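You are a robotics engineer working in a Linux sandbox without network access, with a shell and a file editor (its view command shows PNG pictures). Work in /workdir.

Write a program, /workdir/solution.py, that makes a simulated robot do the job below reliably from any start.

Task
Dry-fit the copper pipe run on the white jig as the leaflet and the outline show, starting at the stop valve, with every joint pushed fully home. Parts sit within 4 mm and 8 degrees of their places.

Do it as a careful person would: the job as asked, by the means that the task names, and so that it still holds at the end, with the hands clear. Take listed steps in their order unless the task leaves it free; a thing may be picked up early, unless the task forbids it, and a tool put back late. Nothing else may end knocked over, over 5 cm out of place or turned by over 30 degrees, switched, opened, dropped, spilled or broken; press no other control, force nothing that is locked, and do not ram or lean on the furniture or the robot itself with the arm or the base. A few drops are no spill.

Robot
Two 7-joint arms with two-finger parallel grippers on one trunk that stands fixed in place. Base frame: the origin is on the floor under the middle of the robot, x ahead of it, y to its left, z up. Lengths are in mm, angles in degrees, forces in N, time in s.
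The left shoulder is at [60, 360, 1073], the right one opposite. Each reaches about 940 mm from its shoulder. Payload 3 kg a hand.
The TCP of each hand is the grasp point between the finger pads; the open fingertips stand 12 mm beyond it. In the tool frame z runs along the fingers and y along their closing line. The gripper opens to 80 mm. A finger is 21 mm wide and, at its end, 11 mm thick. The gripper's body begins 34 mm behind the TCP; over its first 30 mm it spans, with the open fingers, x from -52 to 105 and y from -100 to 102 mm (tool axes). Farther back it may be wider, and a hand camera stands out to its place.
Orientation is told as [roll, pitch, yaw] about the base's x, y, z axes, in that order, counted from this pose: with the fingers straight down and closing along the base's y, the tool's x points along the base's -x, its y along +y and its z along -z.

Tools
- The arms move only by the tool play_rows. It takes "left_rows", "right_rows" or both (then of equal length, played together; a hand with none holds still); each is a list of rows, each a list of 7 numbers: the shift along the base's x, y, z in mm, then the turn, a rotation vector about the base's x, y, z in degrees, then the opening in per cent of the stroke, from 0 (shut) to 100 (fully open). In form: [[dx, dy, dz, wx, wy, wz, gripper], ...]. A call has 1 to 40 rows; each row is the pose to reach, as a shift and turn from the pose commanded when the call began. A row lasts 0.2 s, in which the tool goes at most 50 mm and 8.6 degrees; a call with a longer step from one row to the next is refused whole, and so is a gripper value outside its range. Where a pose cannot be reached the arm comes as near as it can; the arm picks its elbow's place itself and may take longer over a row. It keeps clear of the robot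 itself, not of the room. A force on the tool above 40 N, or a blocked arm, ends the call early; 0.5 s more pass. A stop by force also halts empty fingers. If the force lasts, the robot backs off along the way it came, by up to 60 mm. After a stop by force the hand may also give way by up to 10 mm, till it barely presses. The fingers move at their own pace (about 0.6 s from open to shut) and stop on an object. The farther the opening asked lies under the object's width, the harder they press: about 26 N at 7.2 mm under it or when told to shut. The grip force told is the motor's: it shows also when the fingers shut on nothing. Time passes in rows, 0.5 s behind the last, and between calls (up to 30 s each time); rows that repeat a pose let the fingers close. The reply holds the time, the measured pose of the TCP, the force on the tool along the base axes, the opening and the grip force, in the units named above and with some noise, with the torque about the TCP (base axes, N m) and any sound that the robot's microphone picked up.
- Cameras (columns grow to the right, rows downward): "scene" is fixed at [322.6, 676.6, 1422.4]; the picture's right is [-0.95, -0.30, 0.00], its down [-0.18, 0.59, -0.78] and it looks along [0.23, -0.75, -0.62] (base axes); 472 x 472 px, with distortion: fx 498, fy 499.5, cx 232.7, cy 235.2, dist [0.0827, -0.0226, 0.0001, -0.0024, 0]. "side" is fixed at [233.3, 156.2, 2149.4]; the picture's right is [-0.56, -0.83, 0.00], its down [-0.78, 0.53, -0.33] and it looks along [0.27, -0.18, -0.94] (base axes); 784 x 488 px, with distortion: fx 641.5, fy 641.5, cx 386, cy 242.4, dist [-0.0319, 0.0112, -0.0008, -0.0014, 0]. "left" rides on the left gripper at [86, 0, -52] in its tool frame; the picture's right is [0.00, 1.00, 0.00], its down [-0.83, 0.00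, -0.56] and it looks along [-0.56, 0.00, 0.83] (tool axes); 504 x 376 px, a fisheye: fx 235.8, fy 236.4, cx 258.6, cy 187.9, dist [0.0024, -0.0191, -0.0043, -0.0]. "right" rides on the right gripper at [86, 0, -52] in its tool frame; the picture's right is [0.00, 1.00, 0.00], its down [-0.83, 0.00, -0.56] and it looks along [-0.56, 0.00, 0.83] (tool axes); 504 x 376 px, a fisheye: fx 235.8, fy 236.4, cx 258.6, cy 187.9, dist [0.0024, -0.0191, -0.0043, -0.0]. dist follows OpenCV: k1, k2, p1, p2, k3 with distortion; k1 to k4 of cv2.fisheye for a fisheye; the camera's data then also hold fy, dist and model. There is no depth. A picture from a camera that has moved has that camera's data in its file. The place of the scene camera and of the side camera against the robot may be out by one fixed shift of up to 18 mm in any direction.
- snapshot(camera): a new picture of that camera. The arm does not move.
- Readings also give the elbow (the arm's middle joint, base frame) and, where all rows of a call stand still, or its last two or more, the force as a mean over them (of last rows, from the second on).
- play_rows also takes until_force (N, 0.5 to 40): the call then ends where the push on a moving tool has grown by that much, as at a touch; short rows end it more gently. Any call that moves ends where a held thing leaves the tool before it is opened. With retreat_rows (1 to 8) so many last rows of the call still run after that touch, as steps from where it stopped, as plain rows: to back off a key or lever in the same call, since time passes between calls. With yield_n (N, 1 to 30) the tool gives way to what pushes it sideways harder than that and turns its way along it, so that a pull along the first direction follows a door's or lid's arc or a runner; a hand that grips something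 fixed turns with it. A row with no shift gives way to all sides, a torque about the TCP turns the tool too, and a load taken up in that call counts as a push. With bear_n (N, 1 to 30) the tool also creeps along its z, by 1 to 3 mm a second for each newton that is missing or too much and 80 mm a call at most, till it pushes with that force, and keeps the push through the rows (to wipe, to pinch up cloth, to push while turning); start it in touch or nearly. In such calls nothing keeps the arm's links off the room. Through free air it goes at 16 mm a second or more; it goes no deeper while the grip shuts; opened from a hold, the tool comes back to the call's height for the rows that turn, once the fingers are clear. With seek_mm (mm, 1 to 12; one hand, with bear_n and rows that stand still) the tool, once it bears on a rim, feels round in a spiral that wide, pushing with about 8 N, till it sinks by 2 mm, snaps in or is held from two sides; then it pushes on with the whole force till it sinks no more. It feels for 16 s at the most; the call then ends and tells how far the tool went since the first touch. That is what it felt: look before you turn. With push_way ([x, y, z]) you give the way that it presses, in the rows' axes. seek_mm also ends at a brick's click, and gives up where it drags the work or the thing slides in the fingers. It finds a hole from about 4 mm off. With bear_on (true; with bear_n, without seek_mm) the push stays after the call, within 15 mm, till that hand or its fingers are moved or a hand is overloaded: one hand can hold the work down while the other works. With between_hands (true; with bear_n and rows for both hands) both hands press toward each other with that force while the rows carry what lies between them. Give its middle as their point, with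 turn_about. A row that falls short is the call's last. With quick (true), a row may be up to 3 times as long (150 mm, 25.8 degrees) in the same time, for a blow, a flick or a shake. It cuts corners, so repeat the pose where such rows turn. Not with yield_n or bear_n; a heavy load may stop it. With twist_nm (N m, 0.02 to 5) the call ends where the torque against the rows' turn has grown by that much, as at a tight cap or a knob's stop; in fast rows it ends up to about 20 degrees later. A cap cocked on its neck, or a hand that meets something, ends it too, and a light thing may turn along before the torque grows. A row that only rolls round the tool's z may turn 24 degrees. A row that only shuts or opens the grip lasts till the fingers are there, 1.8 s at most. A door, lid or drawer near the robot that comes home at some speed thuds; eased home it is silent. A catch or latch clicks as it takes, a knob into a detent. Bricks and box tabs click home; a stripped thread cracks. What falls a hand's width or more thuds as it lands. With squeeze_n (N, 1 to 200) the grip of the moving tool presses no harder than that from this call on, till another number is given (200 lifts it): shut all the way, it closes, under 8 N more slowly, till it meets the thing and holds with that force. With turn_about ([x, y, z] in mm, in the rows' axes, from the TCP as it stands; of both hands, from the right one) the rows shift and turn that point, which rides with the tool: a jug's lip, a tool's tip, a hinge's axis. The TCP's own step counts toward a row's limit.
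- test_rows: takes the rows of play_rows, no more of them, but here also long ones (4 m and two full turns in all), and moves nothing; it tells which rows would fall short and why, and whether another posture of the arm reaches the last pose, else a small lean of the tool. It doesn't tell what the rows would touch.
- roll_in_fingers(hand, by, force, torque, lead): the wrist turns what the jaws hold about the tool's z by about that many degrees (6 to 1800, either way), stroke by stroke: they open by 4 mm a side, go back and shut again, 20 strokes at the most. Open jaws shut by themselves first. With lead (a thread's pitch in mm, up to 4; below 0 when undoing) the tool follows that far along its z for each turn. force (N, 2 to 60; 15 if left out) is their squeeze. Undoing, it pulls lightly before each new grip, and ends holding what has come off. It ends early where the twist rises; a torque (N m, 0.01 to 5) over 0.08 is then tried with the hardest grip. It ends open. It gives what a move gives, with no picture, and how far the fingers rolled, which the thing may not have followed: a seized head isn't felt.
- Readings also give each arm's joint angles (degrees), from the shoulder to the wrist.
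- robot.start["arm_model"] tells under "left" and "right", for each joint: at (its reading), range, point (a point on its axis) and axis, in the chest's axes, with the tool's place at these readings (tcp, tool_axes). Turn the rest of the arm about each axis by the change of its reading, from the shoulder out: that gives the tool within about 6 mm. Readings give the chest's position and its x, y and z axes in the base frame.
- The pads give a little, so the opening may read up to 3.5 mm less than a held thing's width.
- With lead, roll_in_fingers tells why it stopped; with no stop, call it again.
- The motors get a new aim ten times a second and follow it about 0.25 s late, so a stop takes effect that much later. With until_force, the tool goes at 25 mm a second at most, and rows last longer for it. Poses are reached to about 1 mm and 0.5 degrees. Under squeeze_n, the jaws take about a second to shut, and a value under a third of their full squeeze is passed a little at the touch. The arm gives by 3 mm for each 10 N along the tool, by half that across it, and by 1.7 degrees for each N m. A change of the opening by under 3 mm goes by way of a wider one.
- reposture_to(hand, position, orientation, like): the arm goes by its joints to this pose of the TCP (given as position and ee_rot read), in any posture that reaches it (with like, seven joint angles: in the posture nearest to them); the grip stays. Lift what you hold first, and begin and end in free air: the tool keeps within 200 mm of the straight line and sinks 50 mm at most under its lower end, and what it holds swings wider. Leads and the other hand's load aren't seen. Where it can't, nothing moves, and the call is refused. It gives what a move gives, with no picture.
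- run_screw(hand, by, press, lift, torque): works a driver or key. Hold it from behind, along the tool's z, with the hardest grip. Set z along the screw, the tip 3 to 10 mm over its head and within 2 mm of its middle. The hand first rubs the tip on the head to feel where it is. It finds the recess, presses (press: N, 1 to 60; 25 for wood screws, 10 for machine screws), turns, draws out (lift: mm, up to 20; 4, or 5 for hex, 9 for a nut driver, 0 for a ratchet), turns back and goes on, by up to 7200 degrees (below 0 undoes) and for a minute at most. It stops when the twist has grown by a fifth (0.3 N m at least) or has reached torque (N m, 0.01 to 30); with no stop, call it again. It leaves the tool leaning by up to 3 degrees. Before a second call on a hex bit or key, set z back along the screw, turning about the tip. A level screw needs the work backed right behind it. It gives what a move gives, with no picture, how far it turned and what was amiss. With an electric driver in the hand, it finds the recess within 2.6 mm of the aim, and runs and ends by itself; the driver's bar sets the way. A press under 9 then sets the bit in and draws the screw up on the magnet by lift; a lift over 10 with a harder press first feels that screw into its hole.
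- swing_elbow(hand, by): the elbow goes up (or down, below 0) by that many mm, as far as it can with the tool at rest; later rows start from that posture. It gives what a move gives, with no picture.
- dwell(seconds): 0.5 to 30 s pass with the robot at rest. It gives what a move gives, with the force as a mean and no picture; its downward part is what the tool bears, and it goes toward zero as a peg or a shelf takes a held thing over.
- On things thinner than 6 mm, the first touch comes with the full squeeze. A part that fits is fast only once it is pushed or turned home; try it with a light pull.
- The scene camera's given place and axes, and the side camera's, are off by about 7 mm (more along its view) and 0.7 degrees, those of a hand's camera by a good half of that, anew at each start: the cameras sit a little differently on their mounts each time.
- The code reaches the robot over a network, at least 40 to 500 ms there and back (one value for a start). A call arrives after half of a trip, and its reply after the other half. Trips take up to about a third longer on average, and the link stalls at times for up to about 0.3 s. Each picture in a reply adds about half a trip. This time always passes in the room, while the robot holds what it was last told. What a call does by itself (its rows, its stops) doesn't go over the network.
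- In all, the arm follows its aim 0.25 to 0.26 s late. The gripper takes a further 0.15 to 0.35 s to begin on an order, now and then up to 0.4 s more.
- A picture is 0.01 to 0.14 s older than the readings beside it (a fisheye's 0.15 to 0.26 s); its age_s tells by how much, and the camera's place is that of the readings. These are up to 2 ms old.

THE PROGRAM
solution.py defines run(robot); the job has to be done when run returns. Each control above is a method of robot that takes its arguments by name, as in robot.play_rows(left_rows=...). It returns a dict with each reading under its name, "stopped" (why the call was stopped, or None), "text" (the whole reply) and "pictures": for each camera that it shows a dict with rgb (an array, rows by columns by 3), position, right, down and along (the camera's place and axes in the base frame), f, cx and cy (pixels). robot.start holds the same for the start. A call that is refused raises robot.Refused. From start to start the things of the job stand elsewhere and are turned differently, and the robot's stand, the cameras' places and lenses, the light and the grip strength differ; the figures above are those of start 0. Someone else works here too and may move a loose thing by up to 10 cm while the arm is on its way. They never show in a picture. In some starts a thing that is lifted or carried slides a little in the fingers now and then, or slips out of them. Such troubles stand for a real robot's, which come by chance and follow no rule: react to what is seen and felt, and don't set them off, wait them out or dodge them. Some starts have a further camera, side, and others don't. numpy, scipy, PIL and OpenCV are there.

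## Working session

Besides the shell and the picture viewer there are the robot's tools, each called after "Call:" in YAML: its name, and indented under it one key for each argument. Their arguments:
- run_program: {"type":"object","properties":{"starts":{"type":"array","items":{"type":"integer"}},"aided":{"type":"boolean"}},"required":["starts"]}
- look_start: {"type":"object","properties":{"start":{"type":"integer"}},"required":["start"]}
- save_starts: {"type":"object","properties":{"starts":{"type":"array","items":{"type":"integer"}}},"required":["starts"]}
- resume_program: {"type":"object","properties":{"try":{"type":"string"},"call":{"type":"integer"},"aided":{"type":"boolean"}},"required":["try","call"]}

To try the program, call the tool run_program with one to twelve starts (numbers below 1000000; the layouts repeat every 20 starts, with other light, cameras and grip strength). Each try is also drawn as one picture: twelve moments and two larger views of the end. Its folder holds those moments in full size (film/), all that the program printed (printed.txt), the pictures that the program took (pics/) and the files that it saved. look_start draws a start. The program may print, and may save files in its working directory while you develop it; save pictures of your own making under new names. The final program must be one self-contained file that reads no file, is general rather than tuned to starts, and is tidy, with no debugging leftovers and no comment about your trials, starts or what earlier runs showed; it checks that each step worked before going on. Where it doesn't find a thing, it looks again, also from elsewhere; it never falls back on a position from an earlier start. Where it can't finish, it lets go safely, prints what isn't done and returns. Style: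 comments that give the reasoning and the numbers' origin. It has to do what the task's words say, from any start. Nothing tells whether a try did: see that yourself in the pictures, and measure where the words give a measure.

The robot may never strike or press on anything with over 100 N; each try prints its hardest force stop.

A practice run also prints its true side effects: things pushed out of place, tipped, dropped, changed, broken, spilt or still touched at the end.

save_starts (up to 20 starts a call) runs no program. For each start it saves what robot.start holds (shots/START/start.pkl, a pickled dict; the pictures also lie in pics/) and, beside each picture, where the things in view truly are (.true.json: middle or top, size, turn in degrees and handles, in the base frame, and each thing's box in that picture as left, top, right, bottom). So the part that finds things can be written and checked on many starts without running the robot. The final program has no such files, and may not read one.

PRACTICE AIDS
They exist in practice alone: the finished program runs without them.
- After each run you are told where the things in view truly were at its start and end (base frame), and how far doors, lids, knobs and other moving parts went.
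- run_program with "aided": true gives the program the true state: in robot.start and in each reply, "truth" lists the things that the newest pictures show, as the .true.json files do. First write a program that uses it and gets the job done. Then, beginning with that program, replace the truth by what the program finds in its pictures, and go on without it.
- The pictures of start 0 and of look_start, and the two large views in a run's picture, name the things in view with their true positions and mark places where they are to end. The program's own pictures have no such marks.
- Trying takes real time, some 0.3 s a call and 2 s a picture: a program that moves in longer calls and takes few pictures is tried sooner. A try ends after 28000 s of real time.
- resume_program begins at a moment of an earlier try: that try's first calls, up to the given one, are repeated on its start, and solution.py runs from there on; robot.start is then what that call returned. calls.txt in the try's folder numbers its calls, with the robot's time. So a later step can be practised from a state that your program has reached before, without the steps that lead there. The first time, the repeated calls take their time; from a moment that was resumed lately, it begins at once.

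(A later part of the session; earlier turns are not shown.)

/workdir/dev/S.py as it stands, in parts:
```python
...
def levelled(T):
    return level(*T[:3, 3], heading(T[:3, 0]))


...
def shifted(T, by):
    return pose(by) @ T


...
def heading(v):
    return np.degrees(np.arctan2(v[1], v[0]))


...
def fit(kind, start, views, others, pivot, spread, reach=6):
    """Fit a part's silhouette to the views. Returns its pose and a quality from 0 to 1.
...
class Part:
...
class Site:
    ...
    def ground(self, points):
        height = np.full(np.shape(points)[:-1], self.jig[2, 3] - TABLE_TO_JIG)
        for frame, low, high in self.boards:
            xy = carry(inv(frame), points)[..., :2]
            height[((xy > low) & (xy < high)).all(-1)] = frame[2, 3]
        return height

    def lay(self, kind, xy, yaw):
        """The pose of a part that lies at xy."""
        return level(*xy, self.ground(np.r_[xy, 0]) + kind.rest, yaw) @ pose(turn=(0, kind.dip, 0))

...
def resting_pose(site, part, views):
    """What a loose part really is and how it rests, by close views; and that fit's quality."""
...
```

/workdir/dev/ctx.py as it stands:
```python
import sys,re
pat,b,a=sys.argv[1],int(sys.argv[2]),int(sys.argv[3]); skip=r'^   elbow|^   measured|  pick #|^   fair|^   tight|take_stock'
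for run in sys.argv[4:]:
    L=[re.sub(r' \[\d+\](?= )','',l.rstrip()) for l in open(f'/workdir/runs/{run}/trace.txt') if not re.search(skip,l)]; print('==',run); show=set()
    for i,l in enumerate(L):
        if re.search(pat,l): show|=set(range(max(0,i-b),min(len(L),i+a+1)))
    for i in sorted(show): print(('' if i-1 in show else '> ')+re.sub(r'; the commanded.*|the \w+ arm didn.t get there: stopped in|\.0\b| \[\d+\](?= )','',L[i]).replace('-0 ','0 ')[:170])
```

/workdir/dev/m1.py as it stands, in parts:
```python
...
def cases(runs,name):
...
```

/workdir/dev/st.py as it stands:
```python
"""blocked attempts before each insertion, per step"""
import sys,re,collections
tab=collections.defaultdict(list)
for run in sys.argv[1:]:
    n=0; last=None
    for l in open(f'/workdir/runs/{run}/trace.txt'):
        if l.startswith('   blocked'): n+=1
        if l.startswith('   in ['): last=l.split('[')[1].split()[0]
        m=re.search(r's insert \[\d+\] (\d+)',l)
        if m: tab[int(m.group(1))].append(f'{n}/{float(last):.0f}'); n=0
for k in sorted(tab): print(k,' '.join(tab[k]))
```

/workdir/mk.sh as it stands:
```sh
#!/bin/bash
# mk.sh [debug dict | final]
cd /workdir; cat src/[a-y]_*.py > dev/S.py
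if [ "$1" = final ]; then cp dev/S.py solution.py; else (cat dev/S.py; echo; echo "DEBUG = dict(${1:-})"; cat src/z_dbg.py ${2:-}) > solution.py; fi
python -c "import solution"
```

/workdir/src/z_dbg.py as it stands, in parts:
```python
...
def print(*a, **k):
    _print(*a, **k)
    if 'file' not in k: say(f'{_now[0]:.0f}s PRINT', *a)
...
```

View /workdir/runs/028_start0/film.png

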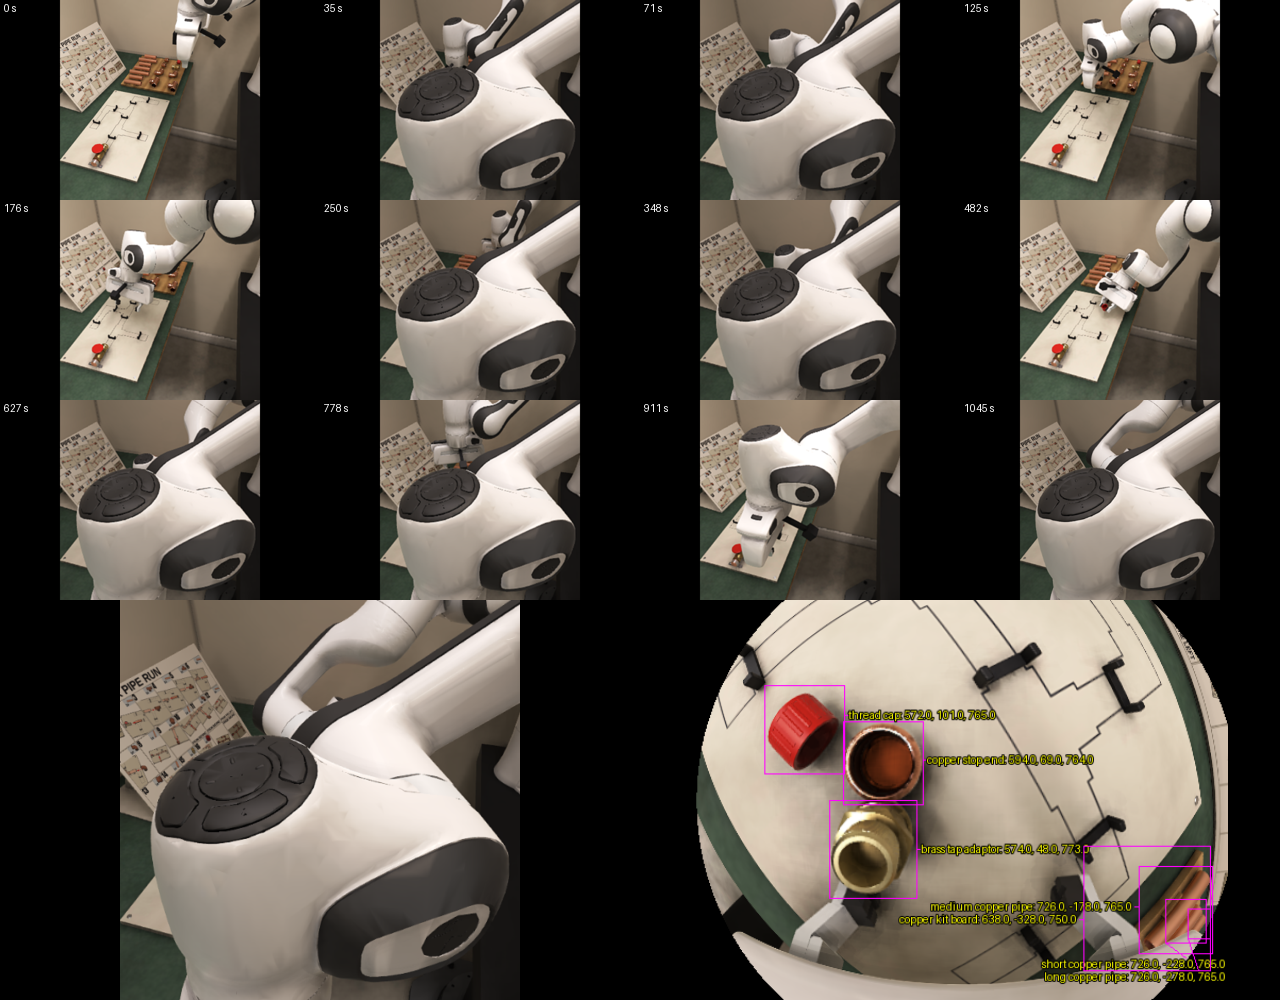

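```bash
cd /workdir && rm -f runs/0[12]*/log.pkl.bak; ./mk.sh; cp -r src src_bak4; df -h . | tail -1
```

```text
/dev/vda        252G  3.3G   78G   4% /
```

Call:
run_program:
  starts: [8,1,2,5,6,7]
  aided: true

```text
start 8: the program ran to its end; ended at 2719 s after 1687 calls; force stops 1, the hardest at 40 N; side effects: none; picture: runs/029_start8/film.png
truly, at the start (base frame, mm): medium copper pipe middle [769.0, -391.0, 765.0], turned -89.0 degrees; beaded copper tee middle [655.0, -275.0, 769.0], turned -89.0 degrees; medium copper pipe middle [765.0, -241.0, 765.0], turned -89.0 degrees; beaded copper tee middle [571.0, -253.0, 769.0], turned 95.0 degrees; short copper pipe middle [773.0, -541.0, 765.0], turned -89.0 degrees; beaded copper elbow middle [652.0, -360.0, 769.0], turned -145.0 degrees; long copper pipe middle [771.0, -491.0, 765.0], turned -89.0 degrees; copper stop end middle [658.0, -459.0, 769.0], turned -89.0 degrees; short copper pipe middle [767.0, -291.0, 765.0], turned -89.0 degrees; beaded copper elbow middle [575.0, -376.0, 769.0], turned -89.0 degrees; long copper pipe middle [768.0, -341.0, 765.0], turned -89.0 degrees; copper stop end middle [660.0, -525.0, 769.0], turned -89.0 degrees; short copper pipe middle [770.0, -441.0, 765.0], turned -89.0 degrees; brass tap adaptor middle [584.0, -461.0, 768.0], turned -89.0 degrees; thread cap middle [579.0, -527.0, 767.0], turned -89.0 degrees; copper kit board middle [681.0, -393.0, 750.0], turned -89.0 degrees
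truly, at the end (base frame, mm): medium copper pipe middle [712.0, 0.0, 766.0], turned 0.0 degrees; beaded copper tee middle [721.0, -61.0, 767.0], turned -90.0 degrees; medium copper pipe middle [712.0, 122.0, 766.0], turned 0.0 degrees; beaded copper tee middle [703.0, 61.0, 767.0], turned 90.0 degrees; short copper pipe middle [662.0, -164.0, 767.0], turned 90.0 degrees; beaded copper elbow middle [704.0, -155.0, 766.0], turned 91.0 degrees; long copper pipe middle [814.0, 10.0, 766.0], turned -179.0 degrees; copper stop end middle [590.0, 61.0, 766.0], turned 90.0 degrees; short copper pipe middle [712.0, -112.0, 766.0], turned -180.0 degrees; beaded copper elbow middle [806.0, -53.0, 767.0], turned 89.0 degrees; long copper pipe middle [641.0, 61.0, 766.0], turned 90.0 degrees; copper stop end middle [813.0, 61.0, 766.0], turned -90.0 degrees; short copper pipe middle [763.0, -61.0, 766.0], turned -90.0 degrees; brass tap adaptor middle [622.0, -164.0, 766.0], turned 90.0 degrees; thread cap middle [605.0, -165.0, 765.0], turned -89.0 degrees
Step 3: the right arm didn't get there: stopped in row 3 (right hand): the held thing left the tool; the commanded pose is now the measured one.
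Step 7: the right arm didn't get there: stopped in row 3 (right hand): the held thing left the tool; the commanded pose is now the measured one.
Step 13: the stop end isn't where it was.
Step 14: the right arm didn't get there: stopped in row 13 (right hand): the held thing left the tool; the commanded pose is now the measured one.
The run is fitted and checked.

start 1: the program ran to its end; ended at 3328 s after 1737 calls; force stops 0; side effects: none; picture: runs/029_start1/film.png
truly, at the start (base frame, mm): medium copper pipe middle [740.0, -408.0, 765.0], turned -82.0 degrees; beaded copper tee middle [615.0, -323.0, 769.0], turned 108.0 degrees; medium copper pipe middle [720.0, -260.0, 765.0], turned -82.0 degrees; beaded copper tee middle [514.0, -331.0, 769.0], turned -104.0 degrees; short copper pipe middle [759.0, -557.0, 765.0], turned -82.0 degrees; beaded copper elbow middle [628.0, -404.0, 769.0], turned -82.0 degrees; long copper pipe middle [753.0, -508.0, 765.0], turned -82.0 degrees; copper stop end middle [637.0, -489.0, 769.0], turned -82.0 degrees; short copper pipe middle [727.0, -309.0, 765.0], turned -82.0 degrees; beaded copper elbow middle [545.0, -415.0, 769.0], turned -82.0 degrees; long copper pipe middle [733.0, -359.0, 765.0], turned -82.0 degrees; copper stop end middle [646.0, -554.0, 769.0], turned -82.0 degrees; short copper pipe middle [746.0, -458.0, 765.0], turned -82.0 degrees; brass tap adaptor middle [564.0, -498.0, 768.0], turned -82.0 degrees; thread cap middle [566.0, -565.0, 767.0], turned -82.0 degrees; copper kit board middle [653.0, -420.0, 750.0], turned -82.0 degrees
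truly, at the end (base frame, mm): medium copper pipe middle [663.0, 0.0, 766.0], turned 0.0 degrees; beaded copper tee middle [653.0, 61.0, 767.0], turned 90.0 degrees; medium copper pipe middle [662.0, 122.0, 766.0], turned 0.0 degrees; beaded copper tee middle [672.0, -61.0, 767.0], turned -91.0 degrees; short copper pipe middle [611.0, -164.0, 767.0], turned 90.0 degrees; beaded copper elbow middle [653.0, -155.0, 766.0], turned 91.0 degrees; long copper pipe middle [765.0, 9.0, 766.0], turned -180.0 degrees; copper stop end middle [540.0, 61.0, 766.0], turned 91.0 degrees; short copper pipe middle [662.0, -113.0, 766.0], turned -180.0 degrees; beaded copper elbow middle [756.0, -53.0, 767.0], turned 89.0 degrees; long copper pipe middle [591.0, 61.0, 766.0], turned 90.0 degrees; copper stop end middle [765.0, 60.0, 766.0], turned 0.0 degrees; short copper pipe middle [713.0, -61.0, 766.0], turned -90.0 degrees; brass tap adaptor middle [571.0, -164.0, 766.0], turned 90.0 degrees; thread cap middle [555.0, -164.0, 765.0], turned -90.0 degrees
The tee has slid by 4 mm in the fingers.
Step 3: the right arm didn't get there: out of reach.
The run is fitted and checked.

start 2: the program ran to its end; ended at 3032 s after 1536 calls; force stops 0; side effects: none; picture: runs/029_start2/film.png
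truly, at the start (base frame, mm): medium copper pipe middle [707.0, -393.0, 765.0], turned -92.0 degrees; beaded copper tee middle [600.0, -272.0, 769.0], turned -92.0 degrees; medium copper pipe middle [711.0, -243.0, 765.0], turned -92.0 degrees; beaded copper tee middle [517.0, -269.0, 769.0], turned -92.0 degrees; short copper pipe middle [703.0, -542.0, 765.0], turned -92.0 degrees; beaded copper elbow middle [577.0, -389.0, 769.0], turned 89.0 degrees; long copper pipe middle [705.0, -492.0, 765.0], turned -92.0 degrees; copper stop end middle [593.0, -455.0, 769.0], turned -92.0 degrees; short copper pipe middle [710.0, -293.0, 765.0], turned -92.0 degrees; beaded copper elbow middle [514.0, -369.0, 769.0], turned -92.0 degrees; long copper pipe middle [709.0, -343.0, 765.0], turned -92.0 degrees; copper stop end middle [592.0, -521.0, 769.0], turned -92.0 degrees; short copper pipe middle [706.0, -442.0, 765.0], turned -92.0 degrees; brass tap adaptor middle [519.0, -453.0, 768.0], turned -92.0 degrees; thread cap middle [511.0, -519.0, 767.0], turned -92.0 degrees; pipe run leaflet middle [899.0, -92.0, 873.0], turned -92.0 degrees
truly, at the end (base frame, mm): medium copper pipe middle [612.0, 50.0, 766.0], turned 0.0 degrees; beaded copper tee middle [621.0, -11.0, 767.0], turned -91.0 degrees; medium copper pipe middle [612.0, 172.0, 766.0], turned 0.0 degrees; beaded copper tee middle [603.0, 111.0, 767.0], turned 90.0 degrees; short copper pipe middle [560.0, -114.0, 767.0], turned -89.0 degrees; beaded copper elbow middle [705.0, -3.0, 767.0], turned 89.0 degrees; long copper pipe middle [714.0, 60.0, 766.0], turned 0.0 degrees; copper stop end middle [490.0, 112.0, 766.0], turned 89.0 degrees; short copper pipe middle [611.0, -62.0, 766.0], turned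 0.0 degrees; beaded copper elbow middle [602.0, -104.0, 766.0], turned 90.0 degrees; long copper pipe middle [541.0, 111.0, 766.0], turned 90.0 degrees; copper stop end middle [714.0, 110.0, 766.0], turned -1.0 degrees; short copper pipe middle [663.0, -12.0, 766.0], turned -91.0 degrees; brass tap adaptor middle [520.0, -115.0, 766.0], turned 91.0 degrees; thread cap middle [503.0, -116.0, 765.0], turned -88.0 degrees
Step 14: as it sits in the fingers, the short pipe can't be brought home.
The adaptor has slid by 3 mm in the fingers.
The run is fitted and checked.

start 5: the program ran to its end; ended at 3429 s after 1662 calls; force stops 0; side effects: none; picture: runs/029_start5/film.png
truly, at the start (base frame, mm): medium copper pipe middle [653.0, -311.0, 765.0], turned -87.0 degrees; beaded copper tee middle [535.0, -200.0, 769.0], turned -87.0 degrees; medium copper pipe middle [644.0, -161.0, 765.0], turned -87.0 degrees; beaded copper tee middle [453.0, -205.0, 769.0], turned -87.0 degrees; short copper pipe middle [662.0, -461.0, 765.0], turned -87.0 degrees; beaded copper elbow middle [541.0, -299.0, 769.0], turned -87.0 degrees; long copper pipe middle [659.0, -411.0, 765.0], turned -87.0 degrees; copper stop end middle [545.0, -384.0, 769.0], turned -87.0 degrees; short copper pipe middle [647.0, -211.0, 765.0], turned -87.0 degrees; beaded copper elbow middle [458.0, -304.0, 769.0], turned -87.0 degrees; long copper pipe middle [650.0, -261.0, 765.0], turned -87.0 degrees; copper stop end middle [549.0, -450.0, 769.0], turned -87.0 degrees; short copper pipe middle [656.0, -361.0, 765.0], turned -87.0 degrees; brass tap adaptor middle [471.0, -388.0, 768.0], turned -87.0 degrees; thread cap middle [468.0, -454.0, 767.0], turned -87.0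 degrees; pipe run leaflet middle [850.0, -43.0, 873.0], turned -87.0 degrees
truly, at the end (base frame, mm): medium copper pipe middle [562.0, 100.0, 766.0], turned -1.0 degrees; beaded copper tee middle [569.0, 39.0, 767.0], turned -91.0 degrees; medium copper pipe middle [562.0, 222.0, 766.0], turned 0.0 degrees; beaded copper tee middle [553.0, 161.0, 767.0], turned 90.0 degrees; short copper pipe middle [510.0, -64.0, 766.0], turned 89.0 degrees; beaded copper elbow middle [654.0, 47.0, 766.0], turned 89.0 degrees; long copper pipe middle [664.0, 109.0, 767.0], turned -1.0 degrees; copper stop end middle [440.0, 162.0, 766.0], turned 89.0 degrees; short copper pipe middle [561.0, -13.0, 767.0], turned -178.0 degrees; beaded copper elbow middle [553.0, -55.0, 766.0], turned 91.0 degrees; long copper pipe middle [491.0, 161.0, 766.0], turned 90.0 degrees; copper stop end middle [666.0, 162.0, 766.0], turned -2.0 degrees; short copper pipe middle [611.0, 38.0, 766.0], turned -91.0 degrees; brass tap adaptor middle [470.0, -64.0, 766.0], turned 91.0 degrees; thread cap middle [454.0, -65.0, 765.0], turned -89.0 degrees
Step 10: the right arm didn't get there: stopped in row 14 (right hand): the held thing left the tool; the commanded pose is now the measured one.
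Step 13: the right arm didn't get there: stopped in row 2 (right hand): the held thing left the tool; the commanded pose is now the measured one.
Step 13: the stop end isn't where it was.
Step 13: the right arm didn't get there: stopped in row 12 (right hand): the held thing left the tool; the commanded pose is now the measured one.
The stop end has slid by 4 mm in the fingers.
The run is fitted and checked.

start 6: the program ran to its end; ended at 4523 s after 2437 calls; force stops 0; side effects: none; picture: runs/029_start6/film.png
truly, at the start (base frame, mm): medium copper pipe middle [673.0, -323.0, 765.0], turned -89.0 degrees; beaded copper tee middle [561.0, -206.0, 769.0], turned -89.0 degrees; medium copper pipe middle [671.0, -173.0, 765.0], turned -89.0 degrees; beaded copper tee middle [478.0, -207.0, 769.0], turned -89.0 degrees; short copper pipe middle [675.0, -473.0, 765.0], turned -89.0 degrees; beaded copper elbow middle [562.0, -306.0, 769.0], turned -89.0 degrees; long copper pipe middle [674.0, -423.0, 765.0], turned -89.0 degrees; copper stop end middle [561.0, -390.0, 769.0], turned -89.0 degrees; short copper pipe middle [672.0, -223.0, 765.0], turned -89.0 degrees; beaded copper elbow middle [479.0, -307.0, 769.0], turned -89.0 degrees; long copper pipe middle [672.0, -273.0, 765.0], turned -89.0 degrees; copper stop end middle [562.0, -456.0, 769.0], turned -89.0 degrees; short copper pipe middle [674.0, -373.0, 765.0], turned -89.0 degrees; brass tap adaptor middle [487.0, -391.0, 768.0], turned -89.0 degrees; thread cap middle [482.0, -457.0, 767.0], turned -89.0 degrees; pipe run leaflet middle [913.0, -10.0, 873.0], turned -89.0 degrees
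truly, at the end (base frame, mm): medium copper pipe middle [612.0, 100.0, 766.0], turned 0.0 degrees; beaded copper tee middle [603.0, 161.0, 767.0], turned 90.0 degrees; medium copper pipe middle [612.0, 222.0, 766.0], turned 0.0 degrees; beaded copper tee middle [621.0, 39.0, 767.0], turned -90.0 degrees; short copper pipe middle [561.0, -64.0, 766.0], turned 91.0 degrees; beaded copper elbow middle [604.0, -54.0, 766.0], turned 91.0 degrees; long copper pipe middle [714.0, 108.0, 766.0], turned -179.0 degrees; copper stop end middle [490.0, 161.0, 766.0], turned 90.0 degrees; short copper pipe middle [613.0, -12.0, 766.0], turned -179.0 degrees; beaded copper elbow middle [706.0, 46.0, 767.0], turned 89.0 degrees; long copper pipe middle [541.0, 161.0, 766.0], turned 90.0 degrees; copper stop end middle [714.0, 160.0, 766.0], turned 0.0 degrees; short copper pipe middle [664.0, 38.0, 766.0], turned 88.0 degrees; brass tap adaptor middle [521.0, -65.0, 766.0], turned 91.0 degrees; thread cap middle [505.0, -65.0, 765.0], turned -91.0 degrees
Step 2: the right arm didn't get there: stopped in row 11 (right hand): the held thing left the tool; the commanded pose is now the measured one.
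Step 2: the right arm didn't get there: stopped in row 8 (right hand): the held thing left the tool; the commanded pose is now the measured one.
Step 4: the right arm didn't get there: stopped in row 2 (right hand): the held thing left the tool; the commanded pose is now the measured one.
Step 5: the right arm didn't get there: stopped in row 2 (right hand): the held thing left the tool; the commanded pose is now the measured one.
The stop end has slid by 3 mm in the fingers.
Step 10: the right arm didn't get there: stopped in row 11 (right hand): the held thing left the tool; the commanded pose is now the measured one.
The adaptor has slid by 3 mm in the fingers.
Step 16: the right arm didn't get there: stopped in row 11 (right hand): the held thing left the tool; the commanded pose is now the measured one.
The run is fitted and checked.

start 7: the program ran to its end; ended at 2626 s after 1586 calls; force stops 0; side effects: none; picture: runs/029_start7/film.png
truly, at the start (base frame, mm): medium copper pipe middle [580.0, -348.0, 765.0], turned -84.0 degrees; beaded copper tee middle [458.0, -242.0, 769.0], turned -84.0 degrees; medium copper pipe middle [565.0, -199.0, 765.0], turned -84.0 degrees; beaded copper tee middle [376.0, -250.0, 769.0], turned -84.0 degrees; short copper pipe middle [595.0, -498.0, 765.0], turned -84.0 degrees; beaded copper elbow middle [468.0, -340.0, 769.0], turned -84.0 degrees; long copper pipe middle [590.0, -448.0, 765.0], turned -84.0 degrees; copper stop end middle [475.0, -425.0, 769.0], turned -84.0 degrees; short copper pipe middle [570.0, -249.0, 765.0], turned -84.0 degrees; beaded copper elbow middle [385.0, -348.0, 769.0], turned -84.0 degrees; long copper pipe middle [575.0, -298.0, 765.0], turned -84.0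 degrees; copper stop end middle [481.0, -491.0, 769.0], turned -84.0 degrees; short copper pipe middle [585.0, -398.0, 765.0], turned -84.0 degrees; brass tap adaptor middle [401.0, -432.0, 768.0], turned -84.0 degrees; thread cap middle [401.0, -498.0, 767.0], turned -84.0 degrees; copper kit board middle [492.0, -357.0, 750.0], turned -84.0 degrees
truly, at the end (base frame, mm): medium copper pipe middle [512.0, 50.0, 766.0], turned 0.0 degrees; beaded copper tee middle [503.0, 111.0, 767.0], turned 90.0 degrees; medium copper pipe middle [512.0, 172.0, 766.0], turned 0.0 degrees; beaded copper tee middle [522.0, -11.0, 767.0], turned -89.0 degrees; short copper pipe middle [462.0, -115.0, 767.0], turned 90.0 degrees; beaded copper elbow middle [504.0, -105.0, 766.0], turned 91.0 degrees; long copper pipe middle [615.0, 59.0, 766.0], turned 0.0 degrees; copper stop end middle [390.0, 111.0, 766.0], turned 90.0 degrees; short copper pipe middle [513.0, -63.0, 766.0], turned -180.0 degrees; beaded copper elbow middle [606.0, -3.0, 767.0], turned 90.0 degrees; long copper pipe middle [441.0, 111.0, 766.0], turned 90.0 degrees; copper stop end middle [615.0, 110.0, 766.0], turned -176.0 degrees; short copper pipe middle [564.0, -12.0, 766.0], turned -91.0 degrees; brass tap adaptor middle [422.0, -115.0, 766.0], turned 90.0 degrees; thread cap middle [406.0, -115.0, 765.0], turned -91.0 degrees
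Step 3: the left arm didn't get there: stopped in row 26 (left hand): the held thing left the tool; the commanded pose is now the measured one.
The medium pipe has slid by 4 mm in the fingers.
Step 5: the tee isn't where it was.
The stop end has slid by 4 mm in the fingers.
Step 13: as it sits in the fingers, the stop end can't be brought home.
The run is fitted and checked.
```

```bash
cd /workdir; ls runs/029_start8; python dev/st.py 029_start{8,1,2,5,6,7}; grep -c . runs/029_start*/trace.txt; grep -h "ADJUST FAILED\|topple\|straight" runs/029_start*/trace.txt | cut -c1-150
```

```text
calls.txt
film
film.png
log.pkl
pics
printed.txt
solution.py
trace.txt
2 0/20 0/20 0/20 0/20 0/21 0/20
3 0/19 3/18 0/19 0/19 0/20 0/19
4 0/21 0/22 0/22 0/21 0/21 2/22
5 0/21 0/20 0/20 0/21 0/20 0/20
6 0/20 2/21 0/21 0/21 0/22 0/21
7 0/20 0/19 0/20 0/20 0/20 0/20
8 0/21 0/20 0/22 0/20 0/22 0/21
9 0/20 0/19 0/20 0/18 0/9 0/20
10 0/22 0/22 0/22 0/22 0/22 0/21
11 0/12 0/22 0/20 0/20 0/20 0/19
12 1/22 0/20 0/21 0/21 0/21 0/22
13 0/21 0/21 1/11 0/19 0/20 0/15
14 0/21 0/22 9/20 0/22 0/20 0/22
15 0/18 0/20 0/17 0/18 1/18 0/18
16 1/14 0/15 0/16 0/14 0/16 0/16
runs/029_start1/trace.txt:322
runs/029_start2/trace.txt:278
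runs/029_start5/trace.txt:326
runs/029_start6/trace.txt:453
runs/029_start7/trace.txt:271
runs/029_start8/trace.txt:298
     straight [0.0 0.0 1.1] [7.9 0.7 0.1] [-1.7 2.2 0.9]
     straight [0.0 0.0 0.6] [6.9 0.7 -0.2] [-2.1 -2.8 -0.2]
   ADJUST FAILED 4 0 the fingers met something beside the medium pipe
   ADJUST FAILED 10 0 the fingers met something beside the short pipe
   ADJUST FAILED 14 0 the fingers met something beside the short pipe
   ADJUST FAILED 14 0 the fingers shut to 32 mm on the short pipe
   ADJUST FAILED 10 0 the fingers shut to 32 mm on the short pipe
     straight [0.0 0.0 0.9] [6.8 1.0 -0.4] [-0.1 -0.4 1.1]
     straight [-0.0 0.0 0.8] [7.3 0.0 1.4] [-0.1 0.1 -2.0]
   ADJUST FAILED 6 the fingers met something beside the short pipe
   ADJUST FAILED 6 the fingers met something beside the short pipe
     straight [0.0 -0.0 3.0] [7.5 1.2 -0.7] [-0.3 0.2 0.1]
     straight [-0.0 0.0 1.9] [6.8 2.2 -0.0] [0.4 0.0 0.3]
     straight [0.0 -0.0 4.3] [7.1 2.1 -0.3] [0.7 -0.2 0.3]
   ADJUST FAILED 10 the fingers shut to 32 mm on the short pipe
   ADJUST FAILED 10 0 the fingers shut to 32 mm on the short pipe
     straight [-0.0 -0.0 0.8] [6.7 0.7 0.2] [0.3 1.0 -0.1]
     straight [-0.0 -0.0 2.5] [6.1 1.1 0.1] [-0.5 -0.2 0.6]
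     straight [0.0 -0.0 1.1] [7.4 0.1 -0.4] [-0.1 -0.1 -0.7]
   ADJUST FAILED 6 the fingers met something beside the short pipe
     straight [0.0 0.0 1.5] [6.8 0.4 -0.1] [0.5 -1.8 -0.2]
2715s topple [1] [525.7 45.0 766.5 119.0 -15.0 150.0]
   ADJUST FAILED 6 0 the fingers shut to 32 mm on the short pipe
   ADJUST FAILED 14 0 the fingers met something beside the short pipe
   ADJUST FAILED 4 0 the fingers met something beside the medium pipe
   ADJUST FAILED 10 0 the fingers met something beside the short pipe
1779s topple [2] [424.1 -1.3 767.8 -66.1 -15.1 -150.2]
     straight [-0.0 0.0 2.1] [7.2 1.7 0.4] [0.1 -0.2 1.3]
     straight [-0.0 -0.0 1.4] [7.5 0.7 -0.1] [1.8 1.4 -3.2]
   ADJUST FAILED 10 the left arm didn't get there: stopped in row 2 (left hand): the force on the tool passed its limit at 40 N (the readings are from
```

```bash
cd /workdir && python dev/ctx.py "out of reach|can't be brought|isn't where" 7 2 029_start{8,1,2,5,7}
```

```text
== 029_start8
> 1576s insert 12
   seen 12 0.80 gap -0.71 [-0.1 -2.4 0 -0.1 0 -0.8] # 287 true [0.3 -2.1 0.2] 0.00
1634s measure stop end [659.7 -525.2 767.8 0 3 -178.4] 0.67 # 302 true [0.3 0.2 1.2] -89.00 93
1634s plan 13 0 right [-2 0 6.5 0 0 180] at [661.4 -525.1 774.4 0 -3 1.6] relay [623.8 -51.9 772.4 0 -3 -0]
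1655s grip 28.60
1689s measure stop end [624 -52.7 765.8 -0.4 3 -178.9] 0.46 # 316 true [0 0.7 0.2] -90.00 82
1689s plan 13 0 left [-2 0 5 0 0 0] at [625.8 -52.7 770.9 -0.4 3 -178.9]
1728s PRINT Step 13: the stop end isn't where it was.
   seen 12 0.87 gap -0.70 [0.1 -2.3 0 -0.1 0 -0.5] # 319 true [0.3 -2.1 0.2] 0.00
1752s measure stop end [561.5 -86.4 765.7 -0.1 3 -124.5] 0.43 # 334 true [0.5 0.4 0.3] 165.00 82
== 029_start1
> 406s PRINT The tee has slid by 4 mm in the fingers.
     stop [0.7 -1.3 2.9] [0.5 0.2 -10.7]
   blocked [0.7 -1.6 2.8] [0 -0.2]
   seen 2 0.95 gap -0.00 [0.6 0 0 0 0 0.5] # 35 true [-0.2 -0.1 -0] 0.00
   hold 0.79 0.97 [-0.3 0 0.5 0.3 0.6 -0.3] # 38 true [-0.3 0 0.8] 4
   blocked [0.4 -0.1 2.1] [0 0]
   blocked [0.2 -1.2 2.1] [0 -0.8]
481s PRINT Step 3: the right arm didn't get there: out of reach.
   seen 2 0.95 gap -0.39 [0.1 0.4 0 0.1 0 0.7] # 43 true [-0.2 -0.1 -0] 0.00
528s measure tee [573 -53.3 766.9 -2.5 -0.1 89.8] 0.91 # 50 true [0.2 0.3 0.5] 90.00 1
== 029_start2
>    blocked [-2.3 0 0] [-0.5 -1.2]
   blocked [-1.8 1.2 0.1] [0.8 -1.5]
   blocked [-1.9 -0.1 2.6] [0.2 1.5]
   blocked [-2.6 -0.6 0.1] [-1.2 -1]
   blocked [-2 0.6 -0.2] [0 -1.8]
   seen 7 0.83 gap 0.23 [3.3 -0.2 -0.1 0 -0.1 4.3] # 340 true [3.6 -0.9 -0.6] 4.00
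   hold 0.92 0.45 [0.2 -0.3 -0.2 0 0.2 -0.1] # 343 true [0.1 0.2 -0.2] 91
2327s PRINT Step 14: as it sits in the fingers, the short pipe can't be brought home.
2379s grip 20.50
2385s adjust 10 right [659.9 -11.6 801.8 -0.3 -0.2 0]
== 029_start5
> 1714s measure stop end [548.9 -449.4 768.2 0.1 3 -174.1] 0.69 # 275 true [-0.9 -0.6 0.8] -87.00 93
1714s plan 13 0 right [0 -1.1 6.4 0 -10 90] at [548.4 -448.3 774.6 3 -10.1 -84.6] relay [472.4 48.6 772.7 3 1.5 90.1]
1747s grip 24.20
1750s PRINT Step 13:  row 2 (right hand): the held thing left the tool
   seen 12 0.96 gap -0.93 [0.3 -3.2 0 -0.1 0 0] # 278 true [-0.7 -3.1 -0.3] 0.00
1805s measure stop end [545.2 -448.1 768.2 0 3 -174.6] 0.49 # 293 true [-0.2 0.1 -0.2] -84.00 82
1805s plan 13 0 right [0 -0.9 4.9 0 -10 90] at [544.9 -447.2 773.1 3 -10 -85.2] relay [472.4 48.6 771.2 3 1.5 90.1]
1822s PRINT Step 13: the stop end isn't where it was.
   seen 12 0.95 gap -0.97 [0.4 -3.2 0 -0.1 0 0.1] # 296 true [-0.7 -3.1 -0.3] 0.00
1878s measure stop end [548.2 -449.9 768.1 0 3 -176.2] 0.72 # 311 true [-0.2 -0.1 -0.1] -87.00 88
== 029_start7
>    hold 0.99 4.20 [-0.8 -0.2 0.7 0 2.5 0.2] # 68 true [0 -1.2 1.8] 87
559s PRINT The medium pipe has slid by 4 mm in the fingers.
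     stop [2 -0.1 -0] [0.8 -2.7 0.9]
   blocked [1.9 -0.1 -0.2] [0 -0.2]
   in [21.7 0.4 0.3]
597s insert 4
   seen 4 0.89 gap -1.00 [0 0.9 0 0 0 0.3] # 75 true [1.1 0.6 0.1] 0.00
621s PRINT Step 5: the tee isn't where it was.
   seen 4 0.92 gap -0.83 [0 0.9 0 0 0 0.4] # 95 true [1.1 0.6 0.1] 0.00
650s measure tee [454.4 -258.3 768 0 0 -80.6] 0.82 # 103 true [0.4 0.8 1] -81.00 1
> 1558s plan 13 0 right [0 0 6.5 0 0 90] at [479.5 -491.2 774.5 3 -0.1 -81.8] relay [422.3 -2.4 772.4 3 0 90]
1592s grip 24.50
1622s measure stop end [421 -3.9 765.9 0.1 3 -0.9] 0.51 # 311 true [0 0.9 0.1] 90.00 83
1622s plan 13 0 right [-2 0 5 0 0 180] at [419.3 -3.9 771 -0.1 -3 179.1]
1646s grip 28.20
   hold 0.81 3.57 [-2.3 0.8 1.5 0.1 12.5 0.5] # 313 true [-0.5 -0.4 -0.5] 80
1657s PRINT The stop end has slid by 4 mm in the fingers.
1657s PRINT Step 13: as it sits in the fingers, the stop end can't be brought home.
   seen 12 0.92 gap -0.89 [-0.5 -2.7 0 0 0 -0.6] # 320 true [0.5 -2.6 0.1] 0.00
1700s measure stop end [416.8 20 764.3 -0.4 -90 -20.5] 0.89 # 335 true [0.2 0 -0.3] 21.00 0
```

```bash
cd /workdir && python dev/ctx.py "Step 14: as it" 26 22 029_start2; python dev/ctx.py "tee has slid" 5 9 029_start1; grep -h "tight" -B3 runs/029_start1/trace.txt | sed -n 5,10p
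```

```text
== 029_start2
> 1927s adjust 10 left [661.3 -10.7 800.5 -0.1 0 0.2]
   ADJUST FAILED 6 the fingers met something beside the short pipe
   seen 7 0.83 gap 1.01 [1.8 -1 -0.1 0 0 2.1] # 287 true [0.6 -0.9 -0.6] 2.00
2030s measure short pipe [702.6 -543.5 765.1 0 0 178.3] 0.59 # 301 true [0.4 0.5 -0.1] -92.00 90
2030s plan 14 0 right [0 -1.1 6.4 0 -10 90] at [702.7 -540.6 770.9 0 -26 -91.7] relay [521.7 -2 769.6 0 1.5 90]
2079s grip 75.30
2118s measure short pipe [522.5 -7.8 762.9 0 0 -0.5] 0.60 # 314 true [0.5 -0.2 0.1] 90.00 90
2118s plan 14 0 right [29 0 3.4 0 0 0] at [551.5 -8 766.3 0 0 -0.5]
2147s grip 20.40
   hold 0.93 2.26 [-1.4 -0.1 -1.4 0 -1.1 0.3] # 316 true [0 0.2 -0.9] 90
   touched -0.09
   blocked [0.7 0.1 -0.7] [0 -0.2]
   seen 7 0.79 gap 0.33 [3.1 -0.3 -0.1 0 -0.1 3.3] # 322 true [3.6 -0.9 -0.6] 4.00
   hold 0.78 1.44 [1.5 0 -0.8 0 -0.7 -0.1] # 325 true [1.4 -0.1 0.2] 90
   blocked [-1.8 0 0.2] [0 0.2]
   blocked [-2.1 -0.6 0.2] [-1 -0.5]
   blocked [-1.6 1.1 -0] [1 -0.2]
   seen 7 0.81 gap 0.66 [3.3 -0.2 -0.1 0 -0.1 3.6] # 331 true [3.6 -0.9 -0.6] 4.00
   hold 0.86 0.49 [0.3 0.1 -0.6 0 -0.5 -0.1] # 334 true [-0.3 0.2 0] 90
   blocked [-2.3 0 0] [-0.5 -1.2]
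   blocked [-1.8 1.2 0.1] [0.8 -1.5]
   blocked [-1.9 -0.1 2.6] [0.2 1.5]
   blocked [-2.6 -0.6 0.1] [-1.2 -1]
   blocked [-2 0.6 -0.2] [0 -1.8]
   seen 7 0.83 gap 0.23 [3.3 -0.2 -0.1 0 -0.1 4.3] # 340 true [3.6 -0.9 -0.6] 4.00
   hold 0.92 0.45 [0.2 -0.3 -0.2 0 0.2 -0.1] # 343 true [0.1 0.2 -0.2] 91
2327s PRINT Step 14: as it sits in the fingers, the short pipe can't be brought home.
2379s grip 20.50
2385s adjust 10 right [659.9 -11.6 801.8 -0.3 -0.2 0]
   ADJUST FAILED 6 the fingers met something beside the short pipe
   seen 7 0.86 gap 0.19 [3.3 0.1 0 0 0 4.3] # 349 true [2.6 -0.9 -0.6] 4.00
2421s measure short pipe [522.1 -0.1 762.8 0 0 -0.2] 0.60 # 363 true [0.9 0.1 0.2] 90.00 90
2421s plan 14 1 left [32.8 0 7.1 0 28 0] at [554.8 -0.2 769.9 0 28 -0.2]
2421s plan 14 0 left [32.8 0 7.1 0 28 0] at [554.8 -0.2 769.9 0 28 -0.2]
2493s grip 20.20
   hold 0.93 1.62 [-0.4 1 -0.6 0 -0.6 0.4] # 365 true [-0.9 0 0.1] 90
   touched 0.18
     straight [0 0 3] [7.5 1.2 -0.7] [-0.3 0.2 0.1]
   in [19.6 0.8 -0.7]
2543s insert 14
   seen 14 0.89 gap -0.40 [4.2 -1 0 0 0 1.2] # 371 true [2.7 -0.7 -0.6] 0.00
2608s measure adaptor [518.5 -454.2 767.8 0 -3 178.4] 0.61 # 386 true [1.5 0.2 0.2] -92.00 85
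2608s plan 15 0 right [-19.5 0 8 0 0 180] at [538.4 -454.8 774.8 0 3 -1.6]
2632s grip 19.20
   hold 0.65 2.68 [-2.4 -0.1 1.1 0 3.1 0.3] # 388 true [-0.1 -0.4 -0.6] 90
2646s PRINT The adaptor has slid by 3 mm in the fingers.
     stop [16.9 0.5 -0.2] [-1.2 2.9 -3.4]
   in [16.9 0.5 -0.3]
2684s insert 15
== 029_start1
>    seen 2 0.94 gap 0.37 [0.1 -0.4 0 0 0 0.5] # 19 true [-0.2 -0.1 -0] 0.00
376s measure tee [624 -320.3 768 0 0 107.3] 0.78 # 27 true [-0.2 0 1] 108.00 0
376s plan 3 0 right [0 29 3.4 0 0 -90] at [596.4 -328.9 771.4 0 0 17.3]
396s grip 28.80
   hold 0.92 3.59 [-0.7 -0.1 -2.9 -1.1 4.9 -0.6] # 29 true [-1 0 -0.2] 0
406s PRINT The tee has slid by 4 mm in the fingers.
     stop [0.7 -1.3 2.9] [0.5 0.2 -10.7]
   blocked [0.7 -1.6 2.8] [0 -0.2]
   seen 2 0.95 gap -0.00 [0.6 0 0 0 0 0.5] # 35 true [-0.2 -0.1 -0] 0.00
   hold 0.79 0.97 [-0.3 0 0.5 0.3 0.6 -0.3] # 38 true [-0.3 0 0.8] 4
   blocked [0.4 -0.1 2.1] [0 0]
   blocked [0.2 -1.2 2.1] [0 -0.8]
481s PRINT Step 3: the right arm didn't get there: out of reach.
   seen 2 0.95 gap -0.39 [0.1 0.4 0 0.1 0 0.7] # 43 true [-0.2 -0.1 -0] 0.00
528s measure tee [573 -53.3 766.9 -2.5 -0.1 89.8] 0.91 # 50 true [0.2 0.3 0.5] 90.00 1
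--
   hold 0.92 3.59 [-0.7 -0.1 -2.9 -1.1 4.9 -0.6] # 29 true [-1.0 0.0 -0.2] 0
   fair 0.82
406s PRINT The tee has slid by 4 mm in the fingers.
   tight [-0.5 -0.2 -3.1 -1.3 4.9 -1.1]
--
```

```bash
cd /workdir && cat > dev/m8.py <<'E'
from m1 import *
for run,f,k,T0,views,others,c,yaw,tl in cases(sys.argv[1].split(','),['stop end']):
    if tl<60 or tl>120: continue
    f.site.others=lambda p:others; S.note=lambda *a:None
    k.dip=3; p,q=S.resting_pose(f.site,S.Part(k,T0),views); out=[]
    for dip in (3,-3,-8):
        k.dip=dip; T=f.site.lay(k,p.T[:2,3],S.heading(p.T[:3,0]))
        T=S.shifted(T,(0,0,8.3*np.sin(np.radians(dip))))
        T,q=S.fit(k,T,views,others,S.levelled(T),(3,3,.3,.1,.1,5),2); out.append(q)
    k.dip=3; T=p.T
    for _ in range(3): T,q=S.fit(k,T,views,others,T,(3,3,1,.1,15,5),3)
    print(run[4:],tl,np.round(out,2),'free dip',round(-np.degrees(np.arcsin(T[2,0])),1),round(q,2), 'z',round(c[2]-f.site.ground(c),1))
E
(python dev/m8.py 029_start8,029_start1,029_start2,027_start0 > /tmp/a1 2>&1 &  python dev/m8.py 029_start5,029_start6,029_start7,027_start19 > /tmp/a2 2>&1; wait); cat /tmp/a1 /tmp/a2 | sort -k2,2n
```

```text
start1 82 [0.87 0.91 0.79] free dip -10.3 0.94 z 14.5
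start5 82 [0.69 0.81 0.82] free dip -9.5 0.79 z 14.2
start5 82 [0.69 0.83 0.85] free dip -10.2 0.86 z 14.2
start7 82 [0.84 0.82 0.84] free dip -15.5 0.89 z 14.6
start8 82 [0.73 0.75 0.71] free dip -16.8 0.84 z 14.7
start8 82 [0.78 0.84 0.89] free dip -7.8 0.89 z 14.7
start0 83 [0.86 0.89 0.8 ] free dip -9.2 0.82 z 14.7
start19 83 [0.84 0.91 0.85] free dip -13.7 0.89 z 14.4
start2 83 [0.91 0.91 0.96] free dip -7.4 0.96 z 13.9
start6 83 [0.89 0.93 0.83] free dip -10.3 0.85 z 14.2
start7 83 [0.88 0.89 0.88] free dip -10.1 0.88 z 14.6
start5 88 [0.85 0.86 0.88] free dip 2.4 0.88 z 14.2
start0 93 [0.69 0.69 0.68] free dip 6.7 0.7 z 15.7
start0 93 [0.79 0.72 0.69] free dip 2.8 0.78 z 15.7
start1 93 [0.72 0.63 0.66] free dip 8.4 0.71 z 15.5
start1 93 [0.78 0.69 0.64] free dip 8.0 0.79 z 15.5
start19 93 [0.83 0.77 0.63] free dip 3.6 0.83 z 15.4
start19 93 [0.86 0.67 0.64] free dip 7.4 0.81 z 15.4
start2 93 [0.81 0.66 0.65] free dip 7.3 0.77 z 14.9
start2 93 [0.82 0.72 0.65] free dip 5.5 0.8 z 14.9
start5 93 [0.76 0.75 0.72] free dip 7.4 0.75 z 15.2
start5 93 [0.78 0.73 0.75] free dip 6.5 0.81 z 15.2
start6 93 [0.71 0.67 0.68] free dip 5.4 0.76 z 15.2
start6 93 [0.84 0.76 0.7 ] free dip 5.9 0.82 z 15.2
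start7 93 [0.76 0.73 0.61] free dip 9.3 0.74 z 15.6
start7 93 [0.85 0.81 0.82] free dip -0.3 0.86 z 15.6
start8 93 [0.8  0.7  0.61] free dip 4.4 0.79 z 15.7
start8 93 [0.82 0.78 0.69] free dip 4.8 0.84 z 15.7
```

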